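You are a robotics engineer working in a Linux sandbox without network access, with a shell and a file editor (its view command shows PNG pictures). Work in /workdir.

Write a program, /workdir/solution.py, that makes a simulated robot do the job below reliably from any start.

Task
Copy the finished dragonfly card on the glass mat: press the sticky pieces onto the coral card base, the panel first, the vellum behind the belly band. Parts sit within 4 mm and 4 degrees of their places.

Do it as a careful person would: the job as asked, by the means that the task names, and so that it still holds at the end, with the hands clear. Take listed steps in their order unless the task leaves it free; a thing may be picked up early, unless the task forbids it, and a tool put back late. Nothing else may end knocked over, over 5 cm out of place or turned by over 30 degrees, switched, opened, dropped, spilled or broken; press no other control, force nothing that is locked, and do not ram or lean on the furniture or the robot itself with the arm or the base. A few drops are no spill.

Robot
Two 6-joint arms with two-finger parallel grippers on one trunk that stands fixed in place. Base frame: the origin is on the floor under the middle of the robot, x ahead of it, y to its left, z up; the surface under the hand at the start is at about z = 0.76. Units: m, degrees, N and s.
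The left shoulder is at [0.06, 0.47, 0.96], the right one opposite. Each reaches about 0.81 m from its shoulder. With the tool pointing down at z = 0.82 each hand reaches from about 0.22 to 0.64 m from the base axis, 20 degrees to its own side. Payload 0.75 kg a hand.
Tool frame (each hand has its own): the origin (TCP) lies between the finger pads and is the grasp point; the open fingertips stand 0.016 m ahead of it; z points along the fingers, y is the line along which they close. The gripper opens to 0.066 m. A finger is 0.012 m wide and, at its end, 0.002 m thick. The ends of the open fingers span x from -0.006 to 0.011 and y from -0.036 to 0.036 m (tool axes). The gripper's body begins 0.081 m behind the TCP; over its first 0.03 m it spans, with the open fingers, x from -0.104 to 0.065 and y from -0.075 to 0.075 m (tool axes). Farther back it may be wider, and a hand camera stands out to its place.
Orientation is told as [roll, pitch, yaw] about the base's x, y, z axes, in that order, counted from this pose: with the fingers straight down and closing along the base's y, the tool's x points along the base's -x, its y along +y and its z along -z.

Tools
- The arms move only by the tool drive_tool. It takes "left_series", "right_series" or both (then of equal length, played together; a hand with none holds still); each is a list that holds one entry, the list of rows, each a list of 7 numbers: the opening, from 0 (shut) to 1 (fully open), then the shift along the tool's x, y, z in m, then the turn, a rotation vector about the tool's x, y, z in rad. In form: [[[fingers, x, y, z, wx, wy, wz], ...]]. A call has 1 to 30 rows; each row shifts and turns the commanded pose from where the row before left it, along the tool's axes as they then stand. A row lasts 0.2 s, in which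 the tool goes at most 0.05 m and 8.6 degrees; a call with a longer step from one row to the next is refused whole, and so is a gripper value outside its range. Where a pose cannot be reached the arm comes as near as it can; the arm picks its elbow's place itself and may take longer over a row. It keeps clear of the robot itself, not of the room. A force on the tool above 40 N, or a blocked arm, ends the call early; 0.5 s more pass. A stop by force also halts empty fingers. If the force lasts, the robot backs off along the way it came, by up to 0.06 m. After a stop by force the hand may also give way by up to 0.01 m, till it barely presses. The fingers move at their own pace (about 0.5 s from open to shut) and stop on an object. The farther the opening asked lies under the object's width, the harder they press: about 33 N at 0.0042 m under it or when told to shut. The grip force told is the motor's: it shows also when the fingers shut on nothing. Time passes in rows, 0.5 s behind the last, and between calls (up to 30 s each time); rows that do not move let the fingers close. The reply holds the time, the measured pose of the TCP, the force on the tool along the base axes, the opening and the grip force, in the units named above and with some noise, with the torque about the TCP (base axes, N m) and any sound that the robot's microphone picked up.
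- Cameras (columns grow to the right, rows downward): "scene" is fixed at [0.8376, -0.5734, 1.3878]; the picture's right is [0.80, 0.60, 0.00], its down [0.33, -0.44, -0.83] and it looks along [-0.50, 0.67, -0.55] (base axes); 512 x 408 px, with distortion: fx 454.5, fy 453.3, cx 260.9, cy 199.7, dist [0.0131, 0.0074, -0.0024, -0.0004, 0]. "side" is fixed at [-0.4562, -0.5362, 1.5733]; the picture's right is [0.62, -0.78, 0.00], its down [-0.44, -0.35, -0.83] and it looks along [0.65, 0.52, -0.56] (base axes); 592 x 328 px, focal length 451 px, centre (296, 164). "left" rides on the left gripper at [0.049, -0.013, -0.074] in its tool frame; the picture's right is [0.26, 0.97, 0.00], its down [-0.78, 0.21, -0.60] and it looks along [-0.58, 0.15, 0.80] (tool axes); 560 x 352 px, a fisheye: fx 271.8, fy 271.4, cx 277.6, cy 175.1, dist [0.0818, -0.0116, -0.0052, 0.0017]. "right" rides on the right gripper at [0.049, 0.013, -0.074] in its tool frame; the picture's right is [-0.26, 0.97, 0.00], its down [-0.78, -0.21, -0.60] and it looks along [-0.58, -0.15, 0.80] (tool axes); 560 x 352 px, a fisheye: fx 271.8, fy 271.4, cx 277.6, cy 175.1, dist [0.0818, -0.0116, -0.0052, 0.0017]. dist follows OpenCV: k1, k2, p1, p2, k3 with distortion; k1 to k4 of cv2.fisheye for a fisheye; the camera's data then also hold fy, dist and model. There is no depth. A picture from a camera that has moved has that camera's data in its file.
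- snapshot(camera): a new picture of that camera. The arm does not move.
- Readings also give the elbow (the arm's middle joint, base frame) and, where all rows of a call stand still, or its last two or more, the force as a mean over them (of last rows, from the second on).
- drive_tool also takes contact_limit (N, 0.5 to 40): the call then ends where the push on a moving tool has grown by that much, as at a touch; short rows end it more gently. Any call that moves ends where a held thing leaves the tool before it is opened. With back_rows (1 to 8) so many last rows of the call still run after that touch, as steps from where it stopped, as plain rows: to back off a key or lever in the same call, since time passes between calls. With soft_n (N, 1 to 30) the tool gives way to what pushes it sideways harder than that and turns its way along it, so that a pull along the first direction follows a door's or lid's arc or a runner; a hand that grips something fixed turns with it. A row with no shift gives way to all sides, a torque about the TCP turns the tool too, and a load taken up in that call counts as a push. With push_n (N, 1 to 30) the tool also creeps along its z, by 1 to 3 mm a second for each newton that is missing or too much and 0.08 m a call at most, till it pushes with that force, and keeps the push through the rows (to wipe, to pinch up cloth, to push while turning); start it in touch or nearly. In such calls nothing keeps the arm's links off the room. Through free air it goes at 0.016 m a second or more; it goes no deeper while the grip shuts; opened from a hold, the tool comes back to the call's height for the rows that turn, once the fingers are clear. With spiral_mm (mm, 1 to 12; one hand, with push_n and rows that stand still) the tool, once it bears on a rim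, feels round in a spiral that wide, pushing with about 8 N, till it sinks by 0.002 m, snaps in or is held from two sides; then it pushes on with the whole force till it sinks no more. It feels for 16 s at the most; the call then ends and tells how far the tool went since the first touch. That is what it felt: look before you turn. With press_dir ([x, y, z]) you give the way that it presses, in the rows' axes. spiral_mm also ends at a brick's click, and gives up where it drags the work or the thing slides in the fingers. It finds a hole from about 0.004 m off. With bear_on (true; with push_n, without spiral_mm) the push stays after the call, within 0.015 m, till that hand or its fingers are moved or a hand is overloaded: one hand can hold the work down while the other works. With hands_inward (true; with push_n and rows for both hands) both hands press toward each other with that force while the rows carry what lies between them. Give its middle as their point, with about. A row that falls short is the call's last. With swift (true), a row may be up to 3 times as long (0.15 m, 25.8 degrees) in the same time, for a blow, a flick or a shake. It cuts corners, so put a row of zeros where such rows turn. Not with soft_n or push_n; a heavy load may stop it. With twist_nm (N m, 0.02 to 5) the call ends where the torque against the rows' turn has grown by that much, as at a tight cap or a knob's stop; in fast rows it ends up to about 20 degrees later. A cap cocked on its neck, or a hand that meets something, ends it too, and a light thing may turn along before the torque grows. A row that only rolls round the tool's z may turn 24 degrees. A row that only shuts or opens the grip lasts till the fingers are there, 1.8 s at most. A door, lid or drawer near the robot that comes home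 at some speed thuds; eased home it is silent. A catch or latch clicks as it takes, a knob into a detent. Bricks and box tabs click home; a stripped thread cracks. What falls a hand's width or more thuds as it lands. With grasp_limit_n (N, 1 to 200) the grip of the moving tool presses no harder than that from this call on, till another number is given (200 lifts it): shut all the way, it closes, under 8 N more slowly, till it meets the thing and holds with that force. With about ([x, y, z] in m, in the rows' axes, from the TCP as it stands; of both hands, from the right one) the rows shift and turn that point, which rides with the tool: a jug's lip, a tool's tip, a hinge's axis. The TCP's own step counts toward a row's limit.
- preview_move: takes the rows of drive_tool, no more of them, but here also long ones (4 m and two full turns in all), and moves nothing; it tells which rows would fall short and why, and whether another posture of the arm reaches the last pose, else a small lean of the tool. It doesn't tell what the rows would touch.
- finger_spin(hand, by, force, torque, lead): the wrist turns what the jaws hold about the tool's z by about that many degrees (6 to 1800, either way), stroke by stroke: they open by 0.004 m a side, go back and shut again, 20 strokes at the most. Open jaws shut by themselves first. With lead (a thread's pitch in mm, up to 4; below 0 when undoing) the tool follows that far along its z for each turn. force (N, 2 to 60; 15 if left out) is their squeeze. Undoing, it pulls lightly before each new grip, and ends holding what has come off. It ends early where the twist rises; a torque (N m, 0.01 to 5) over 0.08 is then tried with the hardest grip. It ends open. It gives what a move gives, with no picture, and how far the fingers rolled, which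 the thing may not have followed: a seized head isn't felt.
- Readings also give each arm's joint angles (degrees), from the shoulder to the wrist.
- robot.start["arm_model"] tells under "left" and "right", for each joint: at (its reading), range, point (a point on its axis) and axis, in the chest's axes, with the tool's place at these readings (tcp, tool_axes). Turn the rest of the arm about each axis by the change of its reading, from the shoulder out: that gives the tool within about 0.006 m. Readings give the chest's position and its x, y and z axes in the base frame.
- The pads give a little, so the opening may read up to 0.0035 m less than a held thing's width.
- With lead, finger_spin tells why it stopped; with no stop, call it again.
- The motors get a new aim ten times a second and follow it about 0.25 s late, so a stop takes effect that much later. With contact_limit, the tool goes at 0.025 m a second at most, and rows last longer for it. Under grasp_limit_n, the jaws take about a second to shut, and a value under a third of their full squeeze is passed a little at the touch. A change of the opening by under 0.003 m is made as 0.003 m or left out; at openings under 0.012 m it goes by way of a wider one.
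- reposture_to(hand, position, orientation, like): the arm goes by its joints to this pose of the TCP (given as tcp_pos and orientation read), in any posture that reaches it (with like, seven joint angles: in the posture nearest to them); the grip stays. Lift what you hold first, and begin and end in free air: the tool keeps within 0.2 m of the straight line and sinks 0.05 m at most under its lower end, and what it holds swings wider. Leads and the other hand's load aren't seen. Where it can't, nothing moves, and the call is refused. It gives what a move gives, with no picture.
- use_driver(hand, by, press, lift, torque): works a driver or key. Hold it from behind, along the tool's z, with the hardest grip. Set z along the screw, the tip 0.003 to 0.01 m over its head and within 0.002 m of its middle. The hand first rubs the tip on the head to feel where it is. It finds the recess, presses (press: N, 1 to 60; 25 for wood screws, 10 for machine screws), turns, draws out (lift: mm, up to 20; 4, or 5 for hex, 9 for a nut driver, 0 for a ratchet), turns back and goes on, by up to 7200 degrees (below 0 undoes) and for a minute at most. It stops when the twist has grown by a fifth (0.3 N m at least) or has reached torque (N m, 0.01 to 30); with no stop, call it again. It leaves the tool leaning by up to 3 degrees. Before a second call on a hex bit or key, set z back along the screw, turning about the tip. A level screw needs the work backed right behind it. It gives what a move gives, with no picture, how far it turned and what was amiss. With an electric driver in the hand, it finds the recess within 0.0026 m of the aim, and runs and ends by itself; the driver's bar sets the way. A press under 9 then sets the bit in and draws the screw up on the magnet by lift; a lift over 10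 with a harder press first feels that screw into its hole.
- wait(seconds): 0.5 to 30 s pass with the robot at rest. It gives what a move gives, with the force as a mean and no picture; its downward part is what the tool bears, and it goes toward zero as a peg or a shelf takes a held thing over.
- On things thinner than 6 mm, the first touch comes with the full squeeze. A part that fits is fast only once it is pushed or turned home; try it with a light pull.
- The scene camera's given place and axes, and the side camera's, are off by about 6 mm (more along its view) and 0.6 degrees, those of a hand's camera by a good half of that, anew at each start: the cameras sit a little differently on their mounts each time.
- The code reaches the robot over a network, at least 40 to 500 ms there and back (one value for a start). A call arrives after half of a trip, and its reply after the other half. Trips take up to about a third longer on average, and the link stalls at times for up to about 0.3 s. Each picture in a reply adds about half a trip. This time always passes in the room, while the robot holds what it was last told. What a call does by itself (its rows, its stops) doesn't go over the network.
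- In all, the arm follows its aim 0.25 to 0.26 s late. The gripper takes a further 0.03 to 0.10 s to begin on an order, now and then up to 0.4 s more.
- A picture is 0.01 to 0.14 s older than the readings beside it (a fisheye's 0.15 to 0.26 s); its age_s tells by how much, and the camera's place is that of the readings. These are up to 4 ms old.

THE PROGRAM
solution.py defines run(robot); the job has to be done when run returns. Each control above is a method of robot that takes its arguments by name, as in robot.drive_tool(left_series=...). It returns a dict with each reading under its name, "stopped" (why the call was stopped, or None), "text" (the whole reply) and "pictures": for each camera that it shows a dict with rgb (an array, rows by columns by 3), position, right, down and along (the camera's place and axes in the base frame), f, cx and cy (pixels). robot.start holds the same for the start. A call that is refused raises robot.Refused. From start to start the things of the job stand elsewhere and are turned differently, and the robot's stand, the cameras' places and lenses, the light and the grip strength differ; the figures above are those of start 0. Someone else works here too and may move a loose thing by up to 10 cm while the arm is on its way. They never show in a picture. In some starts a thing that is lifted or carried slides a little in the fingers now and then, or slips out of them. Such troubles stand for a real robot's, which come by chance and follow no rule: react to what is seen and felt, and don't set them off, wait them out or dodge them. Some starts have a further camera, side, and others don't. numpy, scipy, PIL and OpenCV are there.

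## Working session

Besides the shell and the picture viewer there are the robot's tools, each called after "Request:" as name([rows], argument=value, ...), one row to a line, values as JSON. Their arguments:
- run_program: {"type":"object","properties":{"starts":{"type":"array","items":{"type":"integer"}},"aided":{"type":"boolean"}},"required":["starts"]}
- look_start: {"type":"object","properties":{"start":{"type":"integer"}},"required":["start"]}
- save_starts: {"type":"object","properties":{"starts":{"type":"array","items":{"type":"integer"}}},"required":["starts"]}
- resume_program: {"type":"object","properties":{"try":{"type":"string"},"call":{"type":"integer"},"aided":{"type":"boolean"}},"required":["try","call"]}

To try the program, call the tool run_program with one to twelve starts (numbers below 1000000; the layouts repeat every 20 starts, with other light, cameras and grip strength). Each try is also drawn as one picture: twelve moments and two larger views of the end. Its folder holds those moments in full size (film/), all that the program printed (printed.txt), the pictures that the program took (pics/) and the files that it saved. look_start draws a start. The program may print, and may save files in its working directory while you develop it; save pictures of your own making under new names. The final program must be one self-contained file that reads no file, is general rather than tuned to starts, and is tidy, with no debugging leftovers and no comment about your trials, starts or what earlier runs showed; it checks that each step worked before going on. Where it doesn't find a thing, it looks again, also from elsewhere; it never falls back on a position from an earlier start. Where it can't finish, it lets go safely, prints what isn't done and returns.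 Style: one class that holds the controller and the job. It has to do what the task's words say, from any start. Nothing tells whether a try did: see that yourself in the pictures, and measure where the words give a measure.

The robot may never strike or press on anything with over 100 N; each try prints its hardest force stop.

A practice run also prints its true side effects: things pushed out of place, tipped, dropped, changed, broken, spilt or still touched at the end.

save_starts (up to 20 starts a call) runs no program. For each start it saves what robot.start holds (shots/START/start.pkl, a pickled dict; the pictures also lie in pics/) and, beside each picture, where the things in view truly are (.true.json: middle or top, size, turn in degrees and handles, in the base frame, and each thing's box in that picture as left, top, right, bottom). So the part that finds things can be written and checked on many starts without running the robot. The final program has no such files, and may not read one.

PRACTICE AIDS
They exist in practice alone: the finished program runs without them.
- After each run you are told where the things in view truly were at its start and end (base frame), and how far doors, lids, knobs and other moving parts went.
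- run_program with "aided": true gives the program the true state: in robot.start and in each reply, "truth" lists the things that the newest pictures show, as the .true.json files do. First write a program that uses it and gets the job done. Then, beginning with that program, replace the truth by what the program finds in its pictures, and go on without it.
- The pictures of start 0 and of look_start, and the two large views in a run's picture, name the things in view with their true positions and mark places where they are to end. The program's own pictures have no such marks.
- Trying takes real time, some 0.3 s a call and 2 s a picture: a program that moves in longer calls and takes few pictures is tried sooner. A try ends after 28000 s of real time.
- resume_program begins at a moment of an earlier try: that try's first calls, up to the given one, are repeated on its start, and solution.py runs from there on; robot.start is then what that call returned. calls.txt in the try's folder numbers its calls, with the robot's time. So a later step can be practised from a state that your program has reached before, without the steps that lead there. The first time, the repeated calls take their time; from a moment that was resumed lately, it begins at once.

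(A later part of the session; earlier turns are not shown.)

```bash
cd /workdir && ls && cat core.py
```

```text
core.py
dev.py
dev_head.py
dump.py
dump2.py
e1.py
e10.py
e11.py
e12.py
e13.py
e14.py
e15.py
e16.py
e17.py
e18.py
e19.py
e2.py
e20.py
e21.py
e22.py
e23.py
e24.py
e25.py
e3.py
e4.py
e5.py
e6.py
e7.py
e8.py
e9.py
fit.py
kin.py
lay.py
lib.py
m0.py
pics
runs
sheet.py
shots
solution.py
start0
t1.py
t10.py
t11.py
t12.py
t13.py
t14.py
t15.py
t16.py
t17.py
t18.py
t19.py
t2.py
t20.py
t21.py
t22.py
t23.py
t24.py
t3.py
t4.py
t5.py
t6.py
t7.py
t8.py
t9.py
v
from types import SimpleNamespace

import cv2
import numpy as np
from numpy.linalg import inv, norm
from scipy.spatial.transform import Rotation

HANDS = ('left', 'right')
JOINTS = [0, 1, 3, 4, 5, 6]
MM, DEG = 0.001, np.pi / 180
TABLE = 0.76
FULL_OPENING = 66 * MM

# Outlines of the die-cuts in tenths of a millimetre, counter-clockwise round their middles.
BUTTERFLY = """-44,124 -70,103 -84,74 -78,46 -54,12 -59,8 -92,11 -109,2 -120,-15 -126,-37 -110,-58 -86,-68
    -70,-67 -46,-52 -40,-53 -34,-63 -36,-85 -32,-101 -13,-119 12,-124 34,-109 42,-90 41,-68 24,-40 32,-36
    74,-44 100,-36 118,-16 126,6 126,25 112,44 80,60 64,60 22,41 18,47 22,78 10,100 -18,120"""
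SMALL_DRAGONFLY = """193,136 180,141 142,140 106,123 65,91 29,50 21,49 4,64 -16,60 -22,50 -20,33 -25,26
    -100,32 -143,22 -168,9 -192,-18 -194,-35 -179,-47 -149,-55 -125,-55 -84,-46 -81,-53 -99,-83 -103,-123
    -95,-139 -80,-141 -50,-128 -30,-110 -6,-62 -3,-34 5,-28 12,-34 40,-96 51,-133 60,-141 74,-141 82,-133
    82,-121 70,-105 35,-29 35,-13 44,-13 84,-37 126,-46 181,-38 192,-31 194,-22 173,1 146,14 99,21 38,11
    32,25 41,31 109,46 149,68 187,109"""
LARGE_DRAGONFLY = """-249,256 -255,228 -253,209 -238,166 -216,130 -252,115 -263,99 -256,88 -238,76 -221,72
    -217,64 -275,43 -293,27 -293,15 -281,2 -250,-15 -212,-25 -176,-27 -173,-34 -180,-49 -172,-57 -150,-59
    -126,-54 -80,-24 -70,-27 -136,-212 -154,-233 -156,-247 -148,-261 -128,-267 -111,-257 -108,-227 -44,-62
    -38,-57 -30,-62 -27,-81 -17,-100 14,-123 34,-120 42,-104 41,-85 48,-81 98,-118 151,-137 173,-138
    211,-128 213,-117 205,-86 209,-82 241,-83 248,-77 243,-63 211,-28 273,-3 293,19 283,47 265,67 231,89
    170,105 87,96 10,71 5,79 23,90 32,105 25,132 11,141 -3,142 -19,135 -30,120 -38,119 -82,198 -126,241
    -153,256 -187,266 -223,267"""

# A finger's silhouette as its camera sees it, in mm (tool axes, y counted outward from the pad).
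FINGER_EDGES = [((8.15, 2.43, 14.51), (15.54, 17.99, -21.86)),
                ((3.84, 0, 15.5), (-1.19, 0, 15.1)),
                ((-1.84, -0.05, 14.56), (-16.5, 4.02, -25.95))]
FINGER_MIDDLE = (3, 8, -2)
FINGER_SHADOW = [(8.5, 2, 15.9), (8.5, 0, 15.9), (-1.7, 0, 15.5), (-16.5, 4, -26), (-31, 8, -66), (-60, 8, -100),
                 (-60, 90, -100), (22, 90, -35), (22, 27, -30), (15.5, 18, -22)]


def frame(rotation, origin):
    return np.vstack([np.column_stack([rotation, origin]), [0, 0, 0, 1]])


def rotation(vector):
    return cv2.Rodrigues(np.array(vector, float))[0]


def shift(x=0.0, y=0.0, z=0.0):
    return frame(np.eye(3), [x, y, z])


def turn(x=0.0, y=0.0, z=0.0):
    return frame(rotation([x, y, z]), [0, 0, 0])


def step_of(pose):
    """A pose as shift and rotation vector."""
    return np.r_[pose[:3, 3], Rotation.from_matrix(pose[:3, :3]).as_rotvec()]


def pose_of(step):
    return frame(rotation(step[3:]), step[:3])


def carry(pose, points):
    return points @ pose[:3, :3].T + pose[:3, 3]


def unit(vectors):
    return vectors / (norm(vectors, axis=-1, keepdims=True) + 1e-12)


def tool_pose(position, orientation):
    return frame(Rotation.from_euler('xyz', orientation, degrees=True).as_matrix() * [-1, 1, -1], position)


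def rectangle(width, height):
    return np.array([(1, 1), (-1, 1), (-1, -1), (1, -1)]) * [width / 2 * MM, height / 2 * MM]


def die_cut(text):
    return np.array([pair.split(',') for pair in text.split()], float) * MM / 10


class CardMaker:
    def __init__(self, robot):
        self.robot = robot
        self.now = robot.start
        self.arms = {hand: self.make_arm(hand) for hand in HANDS}
        self.things = {}
        self.slots = {}
        self.doubt = np.zeros((0, 0))
        for hand in HANDS:
            self.add_unknown((hand, 'joints'), np.array([1, 1, 1, 3, 3, 3]) * DEG)
            self.add_unknown((hand, 'camera'), np.repeat([4 * MM, 0.4 * DEG], 3))
        self.add_thing('card', rectangle(133, 181), (1, -0.5, 0), 4)
        self.add_thing('board', rectangle(240, 200), (0, 0, -1), 5)
        self.add_thing('panel', rectangle(123, 173), (1, -1, 0), 4)
        self.add_thing('vellum', rectangle(123, 27), (0, 0, 1), 2)
        self.add_thing('band', rectangle(123, 27), (0.5, -1, 0), 2)
        self.add_thing('label', rectangle(55, 13.5), (-0.75, 0.5, 0.5), 1.2)
        self.add_thing('large dragonfly', die_cut(LARGE_DRAGONFLY), (0, 1, 0), 2)
        self.add_thing('small dragonfly', die_cut(SMALL_DRAGONFLY), (0, 1, 0), 1.3)
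        self.add_thing('butterfly', die_cut(BUTTERFLY), (0, 1, 0), 1)
        self.add_unknown('fingers', np.zeros(6))

    # ---------------------------------------------------------------- kinematics

    def make_arm(self, hand):
        model = self.now['arm_model'][hand]
        chest = np.array(self.now['chest position'])
        picture = self.now['pictures'][hand]
        axes = np.array([picture['right'], picture['down'], picture['along']]).T
        camera = frame(Rotation.from_matrix(axes).as_matrix(), picture['position'])
        return SimpleNamespace(
            at=np.radians(model['at'])[JOINTS], limits=np.radians(model['range'])[JOINTS],
            points=np.array(model['point'])[JOINTS] + chest, axes=unit(np.array(model['axis'])[JOINTS]),
            tool=frame(Rotation.from_matrix(np.array(model['tool_axes']).T).as_matrix(), model['tcp'] + chest),
            mount=inv(self.reading(hand)) @ camera, offsets=np.zeros(6),
            aim=self.reading(hand), grip=1.0, way=np.zeros(6),
            slack=np.radians([[0, -0.95, -0.55, 0, 0, 0], [0.15, 1.05, 0.33, 0, 0, 0]]).T,
            slack_doubt=np.array([np.diag([0.5, width]) ** 2 for width in (0.1, 0.4, 0.15, 0, 0, 0)]) * DEG ** 2)

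    def reading(self, hand):
        return tool_pose(self.now[hand + '_tcp_pos'], self.now[hand + '_orientation'])

    def forward(self, hand, angles):
        """The tool's pose at these joint angles, and its Jacobian."""
        arm = self.arms[hand]
        pose, points, axes = np.eye(4), [], []
        for point, axis, angle in zip(arm.points, arm.axes, angles - arm.at):
            points.append(carry(pose, point))
            axes.append(pose[:3, :3] @ axis)
            swing = rotation(axis * angle)
            pose = pose @ frame(swing, point - swing @ point)
        pose = pose @ arm.tool
        return pose, np.hstack([np.cross(axes, pose[:3, 3] - points), axes]).T

    @staticmethod
    def gap(start, goal):
        """The shift and the turn, along the base's axes, from one pose to another."""
        return np.r_[goal[:3, 3] - start[:3, 3], step_of(goal @ inv(start))[3:]]

    def inverse(self, hand, goal, angles):
        low, high = self.arms[hand].limits.T
        for _ in range(50):
            pose, jacobian = self.forward(hand, angles)
            error = self.gap(pose, goal)
            if np.abs(error).max() < 1e-5:
                return angles
            change = np.linalg.solve(jacobian.T @ jacobian + 1e-6 * np.eye(6), jacobian.T @ error)
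            angles = np.clip(angles + change * min(1, 0.3 / np.abs(change).max()), low, high)
        raise RuntimeError(f'the {hand} hand cannot reach {goal[:3, 3].round(3)}')

    def angles(self, hand):
        """The joint readings, sharpened by the finer reading of the tool's pose."""
        angles = np.radians(self.now[hand + '_joint angles'])[JOINTS]
        pose, jacobian = self.forward(hand, angles)
        weight = np.repeat([7.0, 1.2], 3)
        system = np.vstack([jacobian * weight[:, None], np.eye(6)])
        target = np.r_[self.gap(pose, self.reading(hand)) * weight, np.zeros(6)]
        return angles + np.linalg.lstsq(system, target, rcond=None)[0]

    def tool(self, hand):
        """Where the tool truly is, as far as the pictures have shown."""
        return self.forward(hand, self.angles(hand) + self.arms[hand].offsets)[0]

    # ---------------------------------------------------------------- motion

    def command(self, hand, aims, **options):
        arm, rows = self.arms[hand], []
        for aim in aims:
            step = step_of(inv(arm.aim) @ aim)
            count = int(max(1, np.ceil(norm(step[:3]) / 0.048), np.ceil(norm(step[3:]) / 0.145)))
            step /= count
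            rows += [[arm.grip, *rotation(step[3:] * i).T @ step[:3], *step[3:]] for i in range(count)]
            arm.aim = aim
        for first in range(0, len(rows), 30):
            series = [np.array(rows[first:first + 30]).tolist()]
            self.now = self.robot.drive_tool(**{hand + '_series': series}, **options)
            if self.now['stopped']:
                arm.aim = self.reading(hand)
                return False
        return True

    def follow(self, hand, path, free=True):
        """Lead the joints through a list of readings, aiming ahead of them by their slack."""
        arm = self.arms[hand]
        start = mark = self.angles(hand)
        aims, run = [], np.zeros(6)
        for angles in path:
            moves = np.abs(angles - mark) > 0.03 * DEG
            way = np.where(moves, np.sign(angles - mark), arm.way)
            run = np.where(way == arm.way, run, 0) + moves * np.abs(angles - mark)
            arm.way, mark = way, np.where(moves, angles, mark)
            aimed = angles + arm.slack[:, 0] + way * arm.slack[:, 1]
            aims.append(self.forward(hand, aimed)[0])
        done = self.command(hand, aims + aims[-1:])
        if done and free:
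            self.learn_slack(hand, aimed, self.angles(hand) - start, run)
        return done

    def learn_slack(self, hand, aimed, moved, run):
        """A joint rests short of its aim by a sag plus its friction; track both for each joint."""
        arm = self.arms[hand]
        travel = 0.02 * DEG + 0.012 * norm(moved[1:3]) + 0.004 * norm(moved)
        for joint, seen in enumerate(aimed - self.angles(hand)):
            sticky = arm.slack[joint, 1] > 0
            row = np.array([1, arm.way[joint]])
            doubt = arm.slack_doubt[joint] + np.diag([1, 0.1 * sticky]) * travel ** 2
            surprise = seen - row @ arm.slack[joint]
            if sticky and abs(moved[joint]) < 0.03 * DEG and run[joint] > 0:
                arm.slack[joint] += np.array([arm.way[joint], 0.5]) * min(run[joint], 0.1 * DEG) / 2
            elif not sticky or run[joint] > 0:
                gain = doubt @ row / (row @ doubt @ row + ((0.08 if joint < 3 else 0.25) * DEG) ** 2)
                arm.slack[joint] += gain * surprise
                doubt = doubt - np.outer(gain, row @ doubt)
            arm.slack_doubt[joint] = doubt

    def travel(self, hand, goal):
        """Go through free air, turning each joint evenly."""
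        start, offsets = self.angles(hand), self.arms[hand].offsets
        end = self.inverse(hand, goal, start + offsets) - offsets
        count = int(np.abs(end - start).max() / (4.5 * DEG)) + 1
        return self.follow(hand, np.linspace(start, end, count + 1)[1:])

    def line(self, hand, goal, pace=15 * MM, free=True):
        """Go along a straight line, by at most pace a row."""
        offsets = self.arms[hand].offsets
        angles, start, path = self.angles(hand) + offsets, self.tool(hand), []
        gap = self.gap(start, goal)
        count = int(max(norm(gap[:3]), norm(gap[3:]) * 0.2) / pace) + 1
        for part in np.linspace(0, 1, count + 1)[1:]:
            pose = frame(rotation(gap[3:] * part) @ start[:3, :3], start[:3, 3] + gap[:3] * part)
            angles = self.inverse(hand, pose, angles)
            path.append(angles - offsets)
        return self.follow(hand, path, free)

    def settle(self, hand, goal, within=1.0 * MM, tries=6):
        for _ in range(tries):
            gap = self.gap(self.tool(hand), goal)
            if norm(gap[:3]) < within and norm(gap[3:]) < 0.7 * DEG:
                return True
            self.line(hand, goal)
        return False

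    def set_grip(self, hand, opening, force=200):
        arm = self.arms[hand]
        arm.grip = float(np.clip(opening / FULL_OPENING, 0, 1))
        self.command(hand, [arm.aim], grasp_limit_n=force)
        return self.now[hand + '_gripper_width']

    # ---------------------------------------------------------------- what is known of hands and things

    def add_unknown(self, name, spread):
        self.slots[name] = slice(len(self.doubt), len(self.doubt) + 6)
        self.doubt = np.pad(self.doubt, (0, 6))
        self.loosen(name, spread)

    def loosen(self, name, spread):
        slot = self.slots[name]
        self.doubt[slot, slot] += np.diag(np.square(spread))

    def add_thing(self, name, corners, colour, spacing):
        """A flat thing is known by its outline and by the mix of colours that is higher inside it."""
        ring = np.vstack([corners, corners[:1]])
        along = np.r_[0, np.cumsum(norm(np.diff(ring, axis=0), axis=1))]
        marks = np.arange(0.5, along[-1] / MM / spacing) * spacing * MM
        before, points, after = (np.column_stack([np.interp(marks + lead, along, ring[:, 0]),
                                                  np.interp(marks + lead, along, ring[:, 1]), 0 * marks])
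                                 for lead in (-0.6 * MM, 0, 0.6 * MM))
        smooth = norm(after - before, axis=1) > 1.1 * MM
        tangents = unit(after - before)[smooth]
        self.things[name] = SimpleNamespace(
            name=name, corners=corners, colour=np.float32(colour), points=points[smooth], tangents=tangents,
            normals=np.cross(tangents, [0, 0, 1]), pose=np.eye(4), holder=None)
        self.add_unknown(name, np.zeros(6))

    def put(self, name, pose, spread, holder=None):
        """Start afresh on a thing's pose, which counts from its holder's tool or from the base."""
        slot = self.slots[name]
        self.doubt[slot, :] = self.doubt[:, slot] = 0
        self.loosen(name, spread)
        self.things[name].pose, self.things[name].holder = pose, holder

    def where(self, name):
        thing = self.things[name]
        return self.tool(thing.holder) @ thing.pose if thing.holder else thing.pose

    def fingers(self, view):
        points, tangents, normals = [], [], []
        for side in ([1, 1, 1], [1, -1, 1]):
            for start, end in np.array(FINGER_EDGES) * MM:
                line = np.linspace(start, end, int(norm(end - start) / (2.2 * MM)) + 4)
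                points.append((line + [0, view.opening / 2, 0]) * side)
                tangents.append(np.tile(unit(end - start), (len(line), 1)) * side)
                normals.append(unit(line - np.array(FINGER_MIDDLE) * MM) * side)
        return SimpleNamespace(name='fingers', colour=np.float32([-1, 0, 0]), points=np.vstack(points),
                               tangents=np.vstack(tangents), normals=np.vstack(normals),
                               pose=np.eye(4), holder=view.hand)

    def correct(self, change):
        for hand, arm in self.arms.items():
            arm.offsets = arm.offsets + change[self.slots[hand, 'joints']]
            arm.mount = arm.mount @ pose_of(change[self.slots[hand, 'camera']])
        for name, thing in self.things.items():
            thing.pose = thing.pose @ pose_of(change[self.slots[name]])

    # ---------------------------------------------------------------- seeing

    def snap(self, hand):
        picture = self.robot.snapshot(camera=hand)['pictures'][hand]
        return self.make_view(hand, picture)

    def make_view(self, hand, picture):
        view = SimpleNamespace(hand=hand, lens=picture, rgb=picture['rgb'].astype(np.float32),
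                               angles={h: self.angles(h) for h in HANDS}, opening=self.now[hand + '_gripper_width'])
        hidden = np.zeros(view.rgb.shape[:2], np.uint8)
        corners = np.array(FINGER_SHADOW) * MM + [0, view.opening / 2, 0]
        ring = np.linspace(corners, np.roll(corners, -1, axis=0), 8, axis=1).reshape(-1, 3)
        for side in ([1, 1, 1], [1, -1, 1]):
            cv2.fillPoly(hidden, [np.int32(self.project(view, carry(inv(self.arms[hand].mount), ring * side)) + 0.5)], 1)
        view.clear = np.float32(1 - cv2.dilate(hidden, np.ones((5, 5))))
        self.loosen((hand, 'joints'), np.array([0.03, 0.03, 0.03, 0.1, 0.1, 0.1]) * DEG)
        return view

    def without(self, view, *names):
        """The same view, with what these things cover left out."""
        clear = view.clear.copy()
        for thing in (self.things[name] for name in names):
            pixels = self.project(view, carry(inv(self.camera(view)) @ self.seen_at(view, thing), thing.points))
            cv2.fillPoly(clear, [np.int32(pixels + 0.5)], 0)
        return SimpleNamespace(**{**vars(view), 'clear': clear})

    def stance(self, view, hand):
        return self.forward(hand, view.angles[hand] + self.arms[hand].offsets)

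    def camera(self, view):
        return self.stance(view, view.hand)[0] @ self.arms[view.hand].mount

    def seen_at(self, view, thing):
        return self.stance(view, thing.holder)[0] @ thing.pose if thing.holder else thing.pose

    @staticmethod
    def project(view, points):
        """Pixels of points that are given in the fisheye camera's frame."""
        lens = view.lens
        radius = norm(points[..., :2], axis=-1) + 1e-12
        angle = np.minimum(np.arctan2(radius, points[..., 2]), 1.3)
        scale = angle * np.polyval([*lens['dist'][::-1], 1], angle ** 2) / radius
        return points[..., :2] * scale[..., None] * [lens['f'], lens['fy']] + [lens['cx'], lens['cy']]

    @staticmethod
    def sample(image, pixels):
        pixels = pixels.astype(np.float32)
        return cv2.remap(image, pixels[..., 0], pixels[..., 1], cv2.INTER_LINEAR)

    def find_edges(self, view, thing, reach):
        """Across each point of the outline, the steepest fall in the thing's colour within reach."""
        pose = inv(self.camera(view)) @ self.seen_at(view, thing)
        pixels, ahead, outward = (self.project(view, carry(pose, thing.points + 1e-4 * lead))
                                  for lead in (0, thing.tangents, thing.normals))
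        ahead = unit(ahead - pixels)
        across = ahead[:, ::-1] * [-1, 1]
        across *= np.sign(np.sum(across * (outward - pixels), axis=1, keepdims=True))
        offsets = np.arange(-reach - 1.5, reach + 1.6, 0.5)
        probes = pixels[:, None] + offsets[:, None] * across[:, None]
        image = view.rgb @ thing.colour
        profile = sum(self.sample(image, probes + side * ahead[:, None]) for side in (-1, 0, 1)) / 3
        clear = np.ones_like(view.clear) if thing.name == 'fingers' else view.clear
        free = self.sample(clear, probes) > 0.99
        fall = np.where(free[:, :-4] & free[:, 4:], profile[:, :-4] - profile[:, 4:], np.nan)
        offsets = offsets[2:-2]
        best = np.nan_to_num(fall * np.exp(-0.5 * (offsets / (reach + 1)) ** 2))[:, 1:-1].argmax(axis=1) + 1
        before, peak, after = (fall[np.arange(len(best)), best + i] for i in (-1, 0, 1))
        found = (peak > 5) & (before + after < 2 * peak - 1e-3) & (np.abs(before - after) < 2 * (2 * peak - before - after))
        if found.any():
            found &= peak > 0.25 * np.median(peak[found])
        place = offsets[best][found] + 0.25 * (before - after)[found] / (before + after - 2 * peak)[found]
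        return SimpleNamespace(thing=thing, points=thing.points[found], across=across[found], miss=place,
                               pixels=pixels[found] + place[:, None] * across[found],
                               in_view=np.isfinite(fall[:, len(offsets) // 2]).sum())

    def edge_equations(self, view, edges):
        """How far the found edges lie from the expected ones, and how that hangs on each unknown."""
        camera, pose = self.camera(view), self.seen_at(view, edges.thing)
        points = carry(pose, edges.points)
        miss, *nudged = (np.sum((edges.pixels - self.project(view, carry(inv(camera), points + nudge)))
                                * edges.across, axis=1) for nudge in np.vstack([np.zeros(3), 1e-5 * np.eye(3)]))
        slope = (miss - np.array(nudged)).T / 1e-5

        def about(origin, axes):
            return np.hstack([slope @ axes, np.cross(points - origin[:3, 3], slope) @ axes])

        rows = np.zeros((len(points), len(self.doubt)))
        rows[:, self.slots[edges.thing.name]] += about(pose, pose[:3, :3])
        rows[:, self.slots[view.hand, 'camera']] -= about(camera, camera[:3, :3])
        for hand, sign in ((view.hand, -1), (edges.thing.holder, 1)):
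            if hand:
                tool, jacobian = self.stance(view, hand)
                rows[:, self.slots[hand, 'joints']] += sign * about(tool, np.eye(3)) @ jacobian
        return rows, miss

    def fit(self, view, thing, reach=6, share=0.6, least=0.25):
        """Fit hands and things to one outline (an iterated Kalman step); undone if the outline isn't there."""
        kept = [(arm, arm.offsets, arm.mount) for arm in self.arms.values()]
        poses = {name: other.pose for name, other in self.things.items()}
        total, spread = np.zeros(len(self.doubt)), np.eye(len(self.doubt))
        for span in [r for r in (20, 13, 9, 6, 4, 3, 2, 2) if r <= reach]:
            edges = self.find_edges(view, thing, span)
            for _ in range(3):
                rows, miss = self.edge_equations(view, edges)
                weight = 1 / (1 + (miss / (0.3 * span)) ** 2) / 0.8 ** 2
                spread = np.eye(len(total)) + self.doubt @ (rows.T * weight) @ rows
                change = np.linalg.solve(spread, self.doubt @ (rows.T * weight) @ (miss + rows @ total)) - total
                self.correct(change)
                total += change
        edges = self.find_edges(view, thing, 2)
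        hits = np.sum(np.abs(edges.miss) < 0.9)
        self.last = (int(hits), int(edges.in_view), len(thing.points))
        if hits >= max(share * edges.in_view, least * len(thing.points)):
            self.doubt = np.linalg.solve(spread, self.doubt)
            self.doubt = (self.doubt + self.doubt.T) / 2
            return True
        for arm, offsets, mount in kept:
            arm.offsets, arm.mount = offsets, mount
        for name, pose in poses.items():
            self.things[name].pose = pose
        return False

    def search(self, view, thing, plane, span, yaws, grain, apart=()):
        """Slide and turn the outline over a plane; the pose at which the picture's edges suit it best."""
        size = int(norm(thing.corners, axis=1).max() / grain) + 2
        xs, ys = (np.arange(-n, n + 1) * grain for n in (np.array(span) / grain).astype(int) + size)
        grid = carry(plane, np.stack([*np.meshgrid(xs, ys), np.zeros((len(ys), len(xs)))], axis=-1))
        pixels = self.project(view, carry(inv(self.camera(view)), grid))
        image = cv2.GaussianBlur(self.sample(view.rgb @ thing.colour, pixels), (0, 0), 1.2)
        clear = self.sample(view.clear, pixels) > 0.99
        for name in apart:
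            other = self.things[name]
            clear &= np.any(np.abs(carry(inv(other.pose), grid)[..., :2]) > other.corners.max(axis=0) + 10 * MM, axis=-1)
        slope = np.dstack(np.gradient(image)[::-1]) * cv2.erode(np.uint8(clear), np.ones((5, 5)))[..., None]
        slope /= norm(slope, axis=2, keepdims=True) + 3
        best = (-1, plane)
        for yaw in yaws:
            cells = np.round(carry(turn(z=yaw), thing.points) / grain).astype(int) + size
            stencil = np.zeros((2 * size + 1, 2 * size + 1, 2), np.float32)
            np.add.at(stencil, (cells[:, 1], cells[:, 0]), -carry(turn(z=yaw), thing.normals)[:, :2] / len(cells))
            _, score, _, (column, row) = cv2.minMaxLoc(cv2.matchTemplate(np.float32(slope), stencil, cv2.TM_CCORR))
            if score > best[0]:
                best = (score, plane @ shift(xs[column + size], ys[row + size]) @ turn(z=yaw))
        return best

    def align_camera(self, view):
        """Find how the hand's camera sits by the outline of the hand's own fingers."""
        arm, fingers = self.arms[view.hand], self.fingers(view)
        image = cv2.GaussianBlur(np.log(view.rgb.max(axis=2) + 10), (0, 0), 1.5)
        steps = np.arange(-10, 10.1, 1) * MM
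        shifts = np.stack(np.meshgrid(steps, steps, steps[::2]), axis=-1).reshape(-1, 1, 3)
        inside, outside = (self.sample(image, self.project(view, carry(inv(arm.mount), fingers.points + lead) - shifts))
                           for lead in (-1.5 * MM * fingers.normals, 1.5 * MM * fingers.normals))
        best = shifts[np.tanh(2 * (outside - inside)).sum(axis=1).argmax(), 0]
        mount, arm.mount = arm.mount, arm.mount @ shift(*best)
        if self.fit(view, fingers, 9):
            return True
        arm.mount = mount
        return False
```

```bash
cd /workdir && cat dev.py
```

```text
import pickle, json
np.set_printoptions(precision=2, suppress=True, linewidth=200)
def rpy_of(T): return Rotation.from_matrix(T[:3,:3]*[-1,1,-1]).as_euler('xyz',degrees=True)
def show(T): return np.r_[T[:3,3]*1e3,Rotation.from_matrix(T[:3,:3]).as_euler('xyz',degrees=True)]
def showt(T): return np.r_[T[:3,3]*1e3,rpy_of(T)]
def mmdeg(g): return np.r_[g[:3]/MM,g[3:]/DEG]
def overlay(m,view,things,k=2):
    im=cv2.resize(view.lens['rgb'],None,fx=k,fy=k,interpolation=cv2.INTER_CUBIC)
    for t in things:
        t=m.fingers(view) if t=='fingers' else m.things[t]
        for u in m.project(view,carry(inv(m.camera(view))@m.seen_at(view,t),t.points)):
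            cv2.circle(im,tuple(int(round(v*k+(k-1)/2)) for v in u),1,(0,255,0),-1)
    return im
class Spy:
    def __init__(s,robot): s.r=robot; s.start=robot.start; s.Refused=robot.Refused; s.log=[('start',{},robot.start,None)]; s.m=None; s.truth={}; s.note(robot.start)
    def note(s,r):
        for t in r.get('truth') or []: s.truth[t['name']]=t
    def __getattr__(s,n):
        def call(**kw):
            r=getattr(s.r,n)(**kw); s.note(r)
            st={h:dict(aim=a.aim.copy(),way=a.way.copy(),slack=a.slack.copy(),offsets=a.offsets.copy(),mount=a.mount.copy()) for h,a in s.m.arms.items()} if s.m else None
            if st: st['things']={n:(t.pose.copy(),t.holder) for n,t in s.m.things.items()}
            s.log.append((n,kw,r,st))
            if r.get('stopped'): print('STOPPED',len(s.log)-1,r['stopped'])
            return r
        return call
    def dump(s): pickle.dump(s.log,open('log.pkl','wb'))
TN={'card':'coral card base','board':'topper board','panel':'embossed coral panel','vellum':'vellum strip','band':'pearled belly band','label':'sentiment label','butterfly':'die-cut butterfly','small dragonfly':'small dragonfly','large dragonfly':'large dragonfly'}
def tr(spy,n):
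    t=spy.truth.get(TN[n]); return t and (t['centre'],t['yaw'],t['tilt'],t['foot_top_z'])
_n=[0]
def keep(m,view,things,tag=''):
    _n[0]+=1; cv2.imwrite('o%02d_%s.png'%(_n[0],tag),overlay(m,view,things)[...,::-1])
def level(x,y,z,yaw=-90): return shift(x,y,z)@turn(z=yaw*DEG)
FLAT=np.array([10*MM,10*MM,0.1*MM,0.05*DEG,0.05*DEG,3*DEG])
SEAT={'vellum':(0,-75,16),'band':(0,-20,16.3),'label':(55,35,18.3),'butterfly':(98,-50,19.8),'small dragonfly':(52,84,19.8),'large dragonfly':(-52,56,19.8)}
def resync(m,h,pos,ori):
    T=tool_pose(pos,ori); q=m.inverse(h,T,m.angles(h)); like=np.insert(np.degrees(q),2,0)
    m.now=m.robot.reposture_to(hand=h,position=list(pos),orientation=list(ori),like=like.tolist()); m.arms[h].aim=T
def survey_right(m):
    h='right'
    resync(m,h,[.38,-.24,.98],[0,30,-90])
    v=m.snap(h); print('fingers',m.align_camera(v),m.last)
    sc,P=m.search(v,m.things['board'],level(.39,-.25,.766),(.2,.1),np.arange(-20,21,3)*DEG,2*MM)
    m.put('board',P,FLAT); print('board',sc,m.fit(v,m.things['board'],13),m.last,show(m.where('board')))
    keep(m,v,['board','fingers'],'survey')
def lean(T,tip=30,yaw=0):
    # tool pose over a level frame T (local x right, y away): closing along local y, fingers lean to the left
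    return T@turn(z=(90+yaw)*DEG)@tool_pose([0,0,0],[0,tip,-90])
TIP=np.array([-1.7,0,15.6])*MM
def rows_to(m,h,goals,grip):
    a=m.arms[h]; q=m.angles(h); aim=a.aim; rows=[]
    for G in goals:
        e=m.inverse(h,G,q)
        for x in np.linspace(q,e,int(np.abs(e-q).max()/(10*DEG))+2)[1:]:
            T=m.forward(h,x)[0]; rows.append([grip,*map(float,step_of(inv(aim)@T))]); aim=T
        q=e
    return rows
def pinch(P,pitch,psi=0,side=1):
    # P: level frame at the pinch point, y away from the robot; fingers point along +y, pitched down
    return P@turn(x=-pitch*DEG)@turn(z=psi*DEG)@frame(np.array([[-side,0,0],[0,0,side],[0,1,0]],float).T,[0,0,0])
def load(run):
    import glob
    L=pickle.load(open(glob.glob(f'/workdir/runs/{run}*/log.pkl' if '_' not in run else f'/workdir/runs/{run}/log.pkl')[0],'rb')); return L,CardMaker(SimpleNamespace(start=L[0][2]))
def restore(m,L,i,j=None):
    m.now=[r for n,k,r,s in L[:i+1] if 'left_tcp_pos' in r][-1]; st=L[i if j is None else j][3]
    for h,a in m.arms.items():
        for k,v in st[h].items(): setattr(a,k,v.copy())
    for n,(p,hd) in st['things'].items(): m.things[n].pose=p.copy(); m.things[n].holder=hd
    if L[i][0]=='snapshot' and L[i][1]['camera'] in HANDS:
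        h=L[i][1]['camera']; return m.make_view(h,L[i][2]['pictures'][h])
def snaps(L): return [i for i,l in enumerate(L) if l[0]=='snapshot']
STIFF=np.array([43,130,227,10,37,10.])
def push(m,h,force,tipv=TIP,hold=3):
    a=m.arms[h]; q=m.angles(h); T,J=m.forward(h,q+a.offsets); F=np.array([0,0,-force]); dq=J.T@np.r_[F,np.cross(T[:3,:3]@tipv,F)]/STIFF
    m.follow(h,[q+dq*k for k in (.33,.66,1)]+[q+dq]*hold,free=False)
    print(' push',force,np.degrees(dq),'moved',mmdeg(m.gap(T,m.tool(h))),m.now.get(h+'_mean force'))
def survey_card(m,h='right'):
    m.travel(h,tool_pose([.40,.0,.96],[0,30,-90])); v=m.snap(h); m.fit(v,m.fingers(v),4)
    sc,P=m.search(v,m.things['card'],level(.40,0,.778),(.16,.08),np.arange(-9,10,3)*DEG,2*MM)
    m.put('card',P,FLAT); print('card',sc,m.fit(v,m.things['card'],13),m.last,show(m.where('card'))); keep(m,v,['card'],'card')
def tipat(P,tip=30,yaw=0): return lean(P,tip,yaw)@shift(*-TIP)
def flat(P):
    return shift(*P[:3,3])@turn(z=np.arctan2(P[1,0],P[0,0]))
def grasp(m,n,opening,depth,force,off=(0,0),yaw=0,tip=30,look=True,under=0):
    h='right'; m.set_grip(h,opening); G=lambda dz:tipat(flat(m.where(n))@shift(off[0]*MM,off[1]*MM,dz),tip,yaw)
    m.line(h,G(.03),25*MM); m.line(h,G(.012))
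    v=m.snap(h); ok=m.fit(v,m.things[n],6); print(n,'hover',ok,m.last,show(m.where(n)))
    if look: keep(m,v,['fingers',n],'hover')
    m.settle(h,G(.008)); m.line(h,G(-depth-under),4*MM); m.settle(h,G(-depth-under),tries=2)
    if under: m.line(h,G(-depth),1*MM)
    print(' down',mmdeg(m.gap(G(-depth),m.tool(h))))
    w=m.set_grip(h,0,force); print(' grip',w,m.now[h+'_grasp_force'],mmdeg(m.gap(G(-depth),m.tool(h))))
    m.put(n,inv(m.tool(h))@m.where(n),FLAT*[.2,.2,5,40,40,1],h)
    m.line(h,shift(z=.025)@m.tool(h),5*MM)
    v=m.snap(h); ok=m.fit(v,m.things[n],9); print(' lifted',ok,m.last,show(m.where(n)),m.now[h+'_gripper_width'],tr(m.robot,n))
    if look: keep(m,v,['fingers',n],'lift')
    return ok
def lay(m,n,goal,opening,gap):
    h='right'; G=lambda dz:goal()@shift(z=dz)@inv(m.things[n].pose)
    m.line(h,G(.03),25*MM); m.line(h,G(.012)); v=m.snap(h); print(' over',m.fit(v,m.things['card'],6),m.last,m.fit(v,m.things[n],4),m.last); keep(m,v,['card',n],'over')
    m.settle(h,G(.008)); m.line(h,G(gap),3*MM); print(' down',mmdeg(m.gap(G(gap),m.tool(h))))
    m.set_grip(h,opening); m.put(n,goal(),FLAT*[.3,.3,5,1,1,1]); m.line(h,shift(z=.025)@m.tool(h),5*MM)
    v=m.snap(h); m.fit(v,m.things['card'],4); print(' laid',m.fit(v,m.things[n],9),m.last,show(inv(goal())@m.where(n)),tr(m.robot,n)); keep(m,v,['card',n],'laid')
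def press(m,P,force,tip=30,yaw=0,hold=3):
    h='right'; m.set_grip(h,0,5); G=lambda dz:tipat(P@shift(z=dz),tip,yaw)
    m.line(h,G(.012),25*MM); m.settle(h,G(.005)); m.line(h,G(-.002),2*MM,free=False); print(' touch',mmdeg(m.gap(G(0),m.tool(h))),m.now.get(h+'_mean force'))
    push(m,h,force,hold=hold); m.line(h,G(.02),5*MM)
def hook(P,theta,phi,opening,radius=.123,L=.010,gap=0):
    # P: the panel lying flat (top face); its left edge is raised by theta about a line radius to the right of it
    E=P@shift(x=-.0615+radius*(1-np.cos(theta*DEG)),z=-.002+radius*np.sin(theta*DEG))@turn(z=-90*DEG)
    return pinch(E,phi,0,-1)@shift(-.0034,-opening/2+gap,-(.0157-L))
def route(m,h,poses,free=True):
    off=m.arms[h].offsets; q=m.angles(h)+off; path=[]
    for T in poses: q=m.inverse(h,T,q); path.append(q-off)
    return m.follow(h,path,free)
def both(m,tag,things=('panel','card')):
    for h in HANDS: keep(m,m.snap(h),things,tag+h)
    print(tag,tr(m.robot,'panel'),m.now['left_gripper_width'],m.now['left_grasp_force'])
def panel_low(m,spy):
    h='left'
    resync(m,'left',[.39,.27,.99],[0,30,90])
    survey_right(m); survey_card(m)
    v=m.snap(h); print('fingers',m.align_camera(v),m.last)
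    sc,P=m.search(v,m.things['panel'],level(.39,.24,.8),(.16,.08),np.arange(-21,22,3)*DEG,2*MM,['card'])
    m.put('panel',P,FLAT); print('panel',sc,m.fit(v,m.things['panel'],13),m.last,m.fit(v,m.things['card'],9),m.last,show(m.where('panel')))
    m.travel('right',lean(m.where('card')@shift(.10,0,.15),52))
    P=m.where('panel'); m.travel(h,lean(P@shift(0.05,0,.13),30,180)); v=m.snap(h); print(m.fit(v,m.things['panel'],9),m.last,m.fit(m.without(v,'panel'),m.things['card'],6),m.last)
    d=.024; R=.111
    m.travel(h,shift(y=.02,z=.07)@hook(P,0,40,d)); v=m.snap(h); print(m.fit(v,m.things['panel'],9),m.last)
    m.set_grip(h,d); P=m.where('panel')
    m.line(h,hook(P,0,32,d,R,L=-.012,gap=.005)); v=m.snap(h); print(m.fit(v,m.things['panel'],6),m.last); P=m.where('panel'); print(show(P))
    m.settle(h,hook(P,0,32,d,R,L=-.008,gap=.003)); m.line(h,hook(P,0,32,d,R,gap=.002),5*MM); m.settle(h,hook(P,0,32,d,R,gap=.002))
    route(m,h,[hook(P,t,32,d,R) for t in np.linspace(0,18,9)])
    m.set_grip(h,0,5)
    T=hook(P,32,32,.002,R); m.line(h,shift(z=.03)@T,6*MM); m.set_grip(h,0,15)
    m.put('panel',inv(T)@P@shift(x=R-.0615,z=-.002)@turn(y=32*DEG)@shift(x=.0615-R,z=.002),[.003,.002,.0005,1*DEG,1*DEG,2*DEG],h)
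    m.things['panel'].colour=np.float32([.3,-1,0]); C=lambda:m.where('card')@shift(z=.002)
    tilted=lambda dz:C()@shift(x=.0615,z=-.002+dz)@turn(y=32*DEG)@shift(x=-.0615,z=.002)@inv(m.things['panel'].pose)
    m.line(h,tilted(.05),25*MM); m.line(h,tilted(.008))
    for i in range(2):
        v=m.snap('right'); print(m.fit(m.without(v,'panel'),m.things['card'],4),m.last,m.fit(v,m.things['panel'],9-5*i),m.last,show(inv(C())@m.where('panel')),tr(spy,'panel')); keep(m,v,['panel','card'],'over')
        m.settle(h,tilted(.004))
    m.line(h,tilted(0),3*MM)
    edge=carry(m.things['panel'].pose,np.array([-.0615,0,-.002])); print('edge',edge*1e3)
    P=C()@shift(y=-(edge[0]-.0034)*0); L=.0157-edge[2]; d=.02
    m.set_grip(h,d)
    th=np.degrees(np.arcsin((L*np.sin(50*DEG)+.002)/.123))
    route(m,h,[hook(P,32+(th-32)*t,32+18*t,d,L=L) for t in np.linspace(0,1,16)])
    m.put('panel',C()@shift(x=.0615,z=-.002)@turn(y=th*DEG)@shift(x=-.0615,z=.002),[.002,.002,.0005,.2*DEG,.5*DEG,2*DEG])
    v=m.snap('right'); print('low',m.fit(m.without(v,'panel'),m.things['card'],4),m.last,m.fit(v,m.things['panel'],4),m.last,show(inv(C())@m.where('panel')),tr(spy,'panel')); keep(m,v,['panel','card'],'low')
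def panel_all(m,spy):
    h='left'; panel_low(m,spy)
    r='right'; m.set_grip(r,0,5); G=lambda dz:tipat(flat(m.where('panel')@shift(x=.052))@shift(z=dz),35)
    m.travel(r,G(.03)); m.line(r,G(.01)); v=m.snap(r); m.fit(m.without(v,'panel'),m.things['card'],4); m.fit(v,m.things['panel'],4)
    m.settle(r,G(.004)); m.line(r,G(-.001),2*MM,free=False); push(m,r,2)
    m.line(h,shift(y=.016)@m.tool(h),2*MM)
    m.line(h,shift(y=.02,z=.08)@m.tool(h)); m.line(r,G(.05)); m.put('panel',m.where('card')@shift(z=.002),FLAT*[.3,.3,1,1,1,1])
    v=m.snap('right'); print(m.fit(v,m.things['card'],4),m.last,m.fit(v,m.things['panel'],4),m.last,show(inv(m.where('card'))@m.where('panel')),tr(spy,'panel')); keep(m,v,['panel','card'],'end')
PLACE={'vellum':(0,-44,2.5),'band':(0,-44,3.2),'large dragonfly':(-28.5,-28.2,6),'small dragonfly':(32,11.9,6),'label':(34.2,48.7,4.6),'butterfly':(-30.6,57.1,6)}
GR={'vellum':((0,0),0,27),'band':((0,0),0,27),'label':((0,0),0,13.5),'large dragonfly':((-4,-4.8),-23.5,47),'small dragonfly':((2.9,-3.3),22.5,23.4),'butterfly':((-.3,-.6),-31,20)}
PAD={'vellum':(0,0),'band':(0,0),'label':(0,0),'large dragonfly':(-3,5),'small dragonfly':(3,-1),'butterfly':(0,1)}
def resume(robot,run,i):
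    L,m=load(run); spy=Spy(robot); spy.m=m; m.robot=spy; restore(m,L,i); spy.log=L[:i+1]
    for l in L[:i+1]: spy.note(l[2])
    print('resumed; differs by',np.array(robot.start['right_tcp_pos'])-m.now['right_tcp_pos']); m.now=robot.start
    for h in HANDS:
        rows=[l[1][h+'_series'][0][-1][0] for l in L[:i+1] if h+'_series' in l[1]]; m.arms[h].grip=rows[-1] if rows else 1
        m.loosen((h,'joints'),np.full(6,.2*DEG)); m.doubt[m.slots[h,'camera'],m.slots[h,'camera']]*=.01; m.doubt[m.slots[h,'joints'],m.slots[h,'joints']]*=.1
    for n in m.things: m.loosen(n,FLAT*[.2,.2,1,1,1,.3])
    return spy,m
def fetch(m,n,depth,force,tip,yaw=None):
    h='right'; off,y,w=GR[n]; op=min(.066,(w+18)*MM)
    m.line(h,shift(z=.03)@m.tool(h),25*MM); m.set_grip(h,.066)
    m.travel(h,lean(m.where('board')@shift(SEAT[n][0]*MM,SEAT[n][1]*MM,.1))); v=m.snap(h); m.fit(v,m.things['board'],9)
    m.put(n,m.where('board')@shift(*np.array(SEAT[n])*MM),FLAT*[.1,.1,2,1,1,.5])
    grasp(m,n,op,depth,force,off,y if yaw is None else yaw,tip,under=.003); print(' board',tr(m.robot,'board'))
    return tr(m.robot,'board')[2]==0 and m.now[h+'_gripper_width']>(w-3)*MM
def gauge(m,h):
    a=m.arms[h]; q=m.angles(h); qa=m.inverse(h,a.aim,q); T,J=m.forward(h,q+a.offsets)
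    F=np.array([0,0,1.]); per=J.T@np.r_[F,np.cross(T[:3,:3]@TIP,F)]/STIFF
    return np.degrees(qa-q), np.degrees(per)
```

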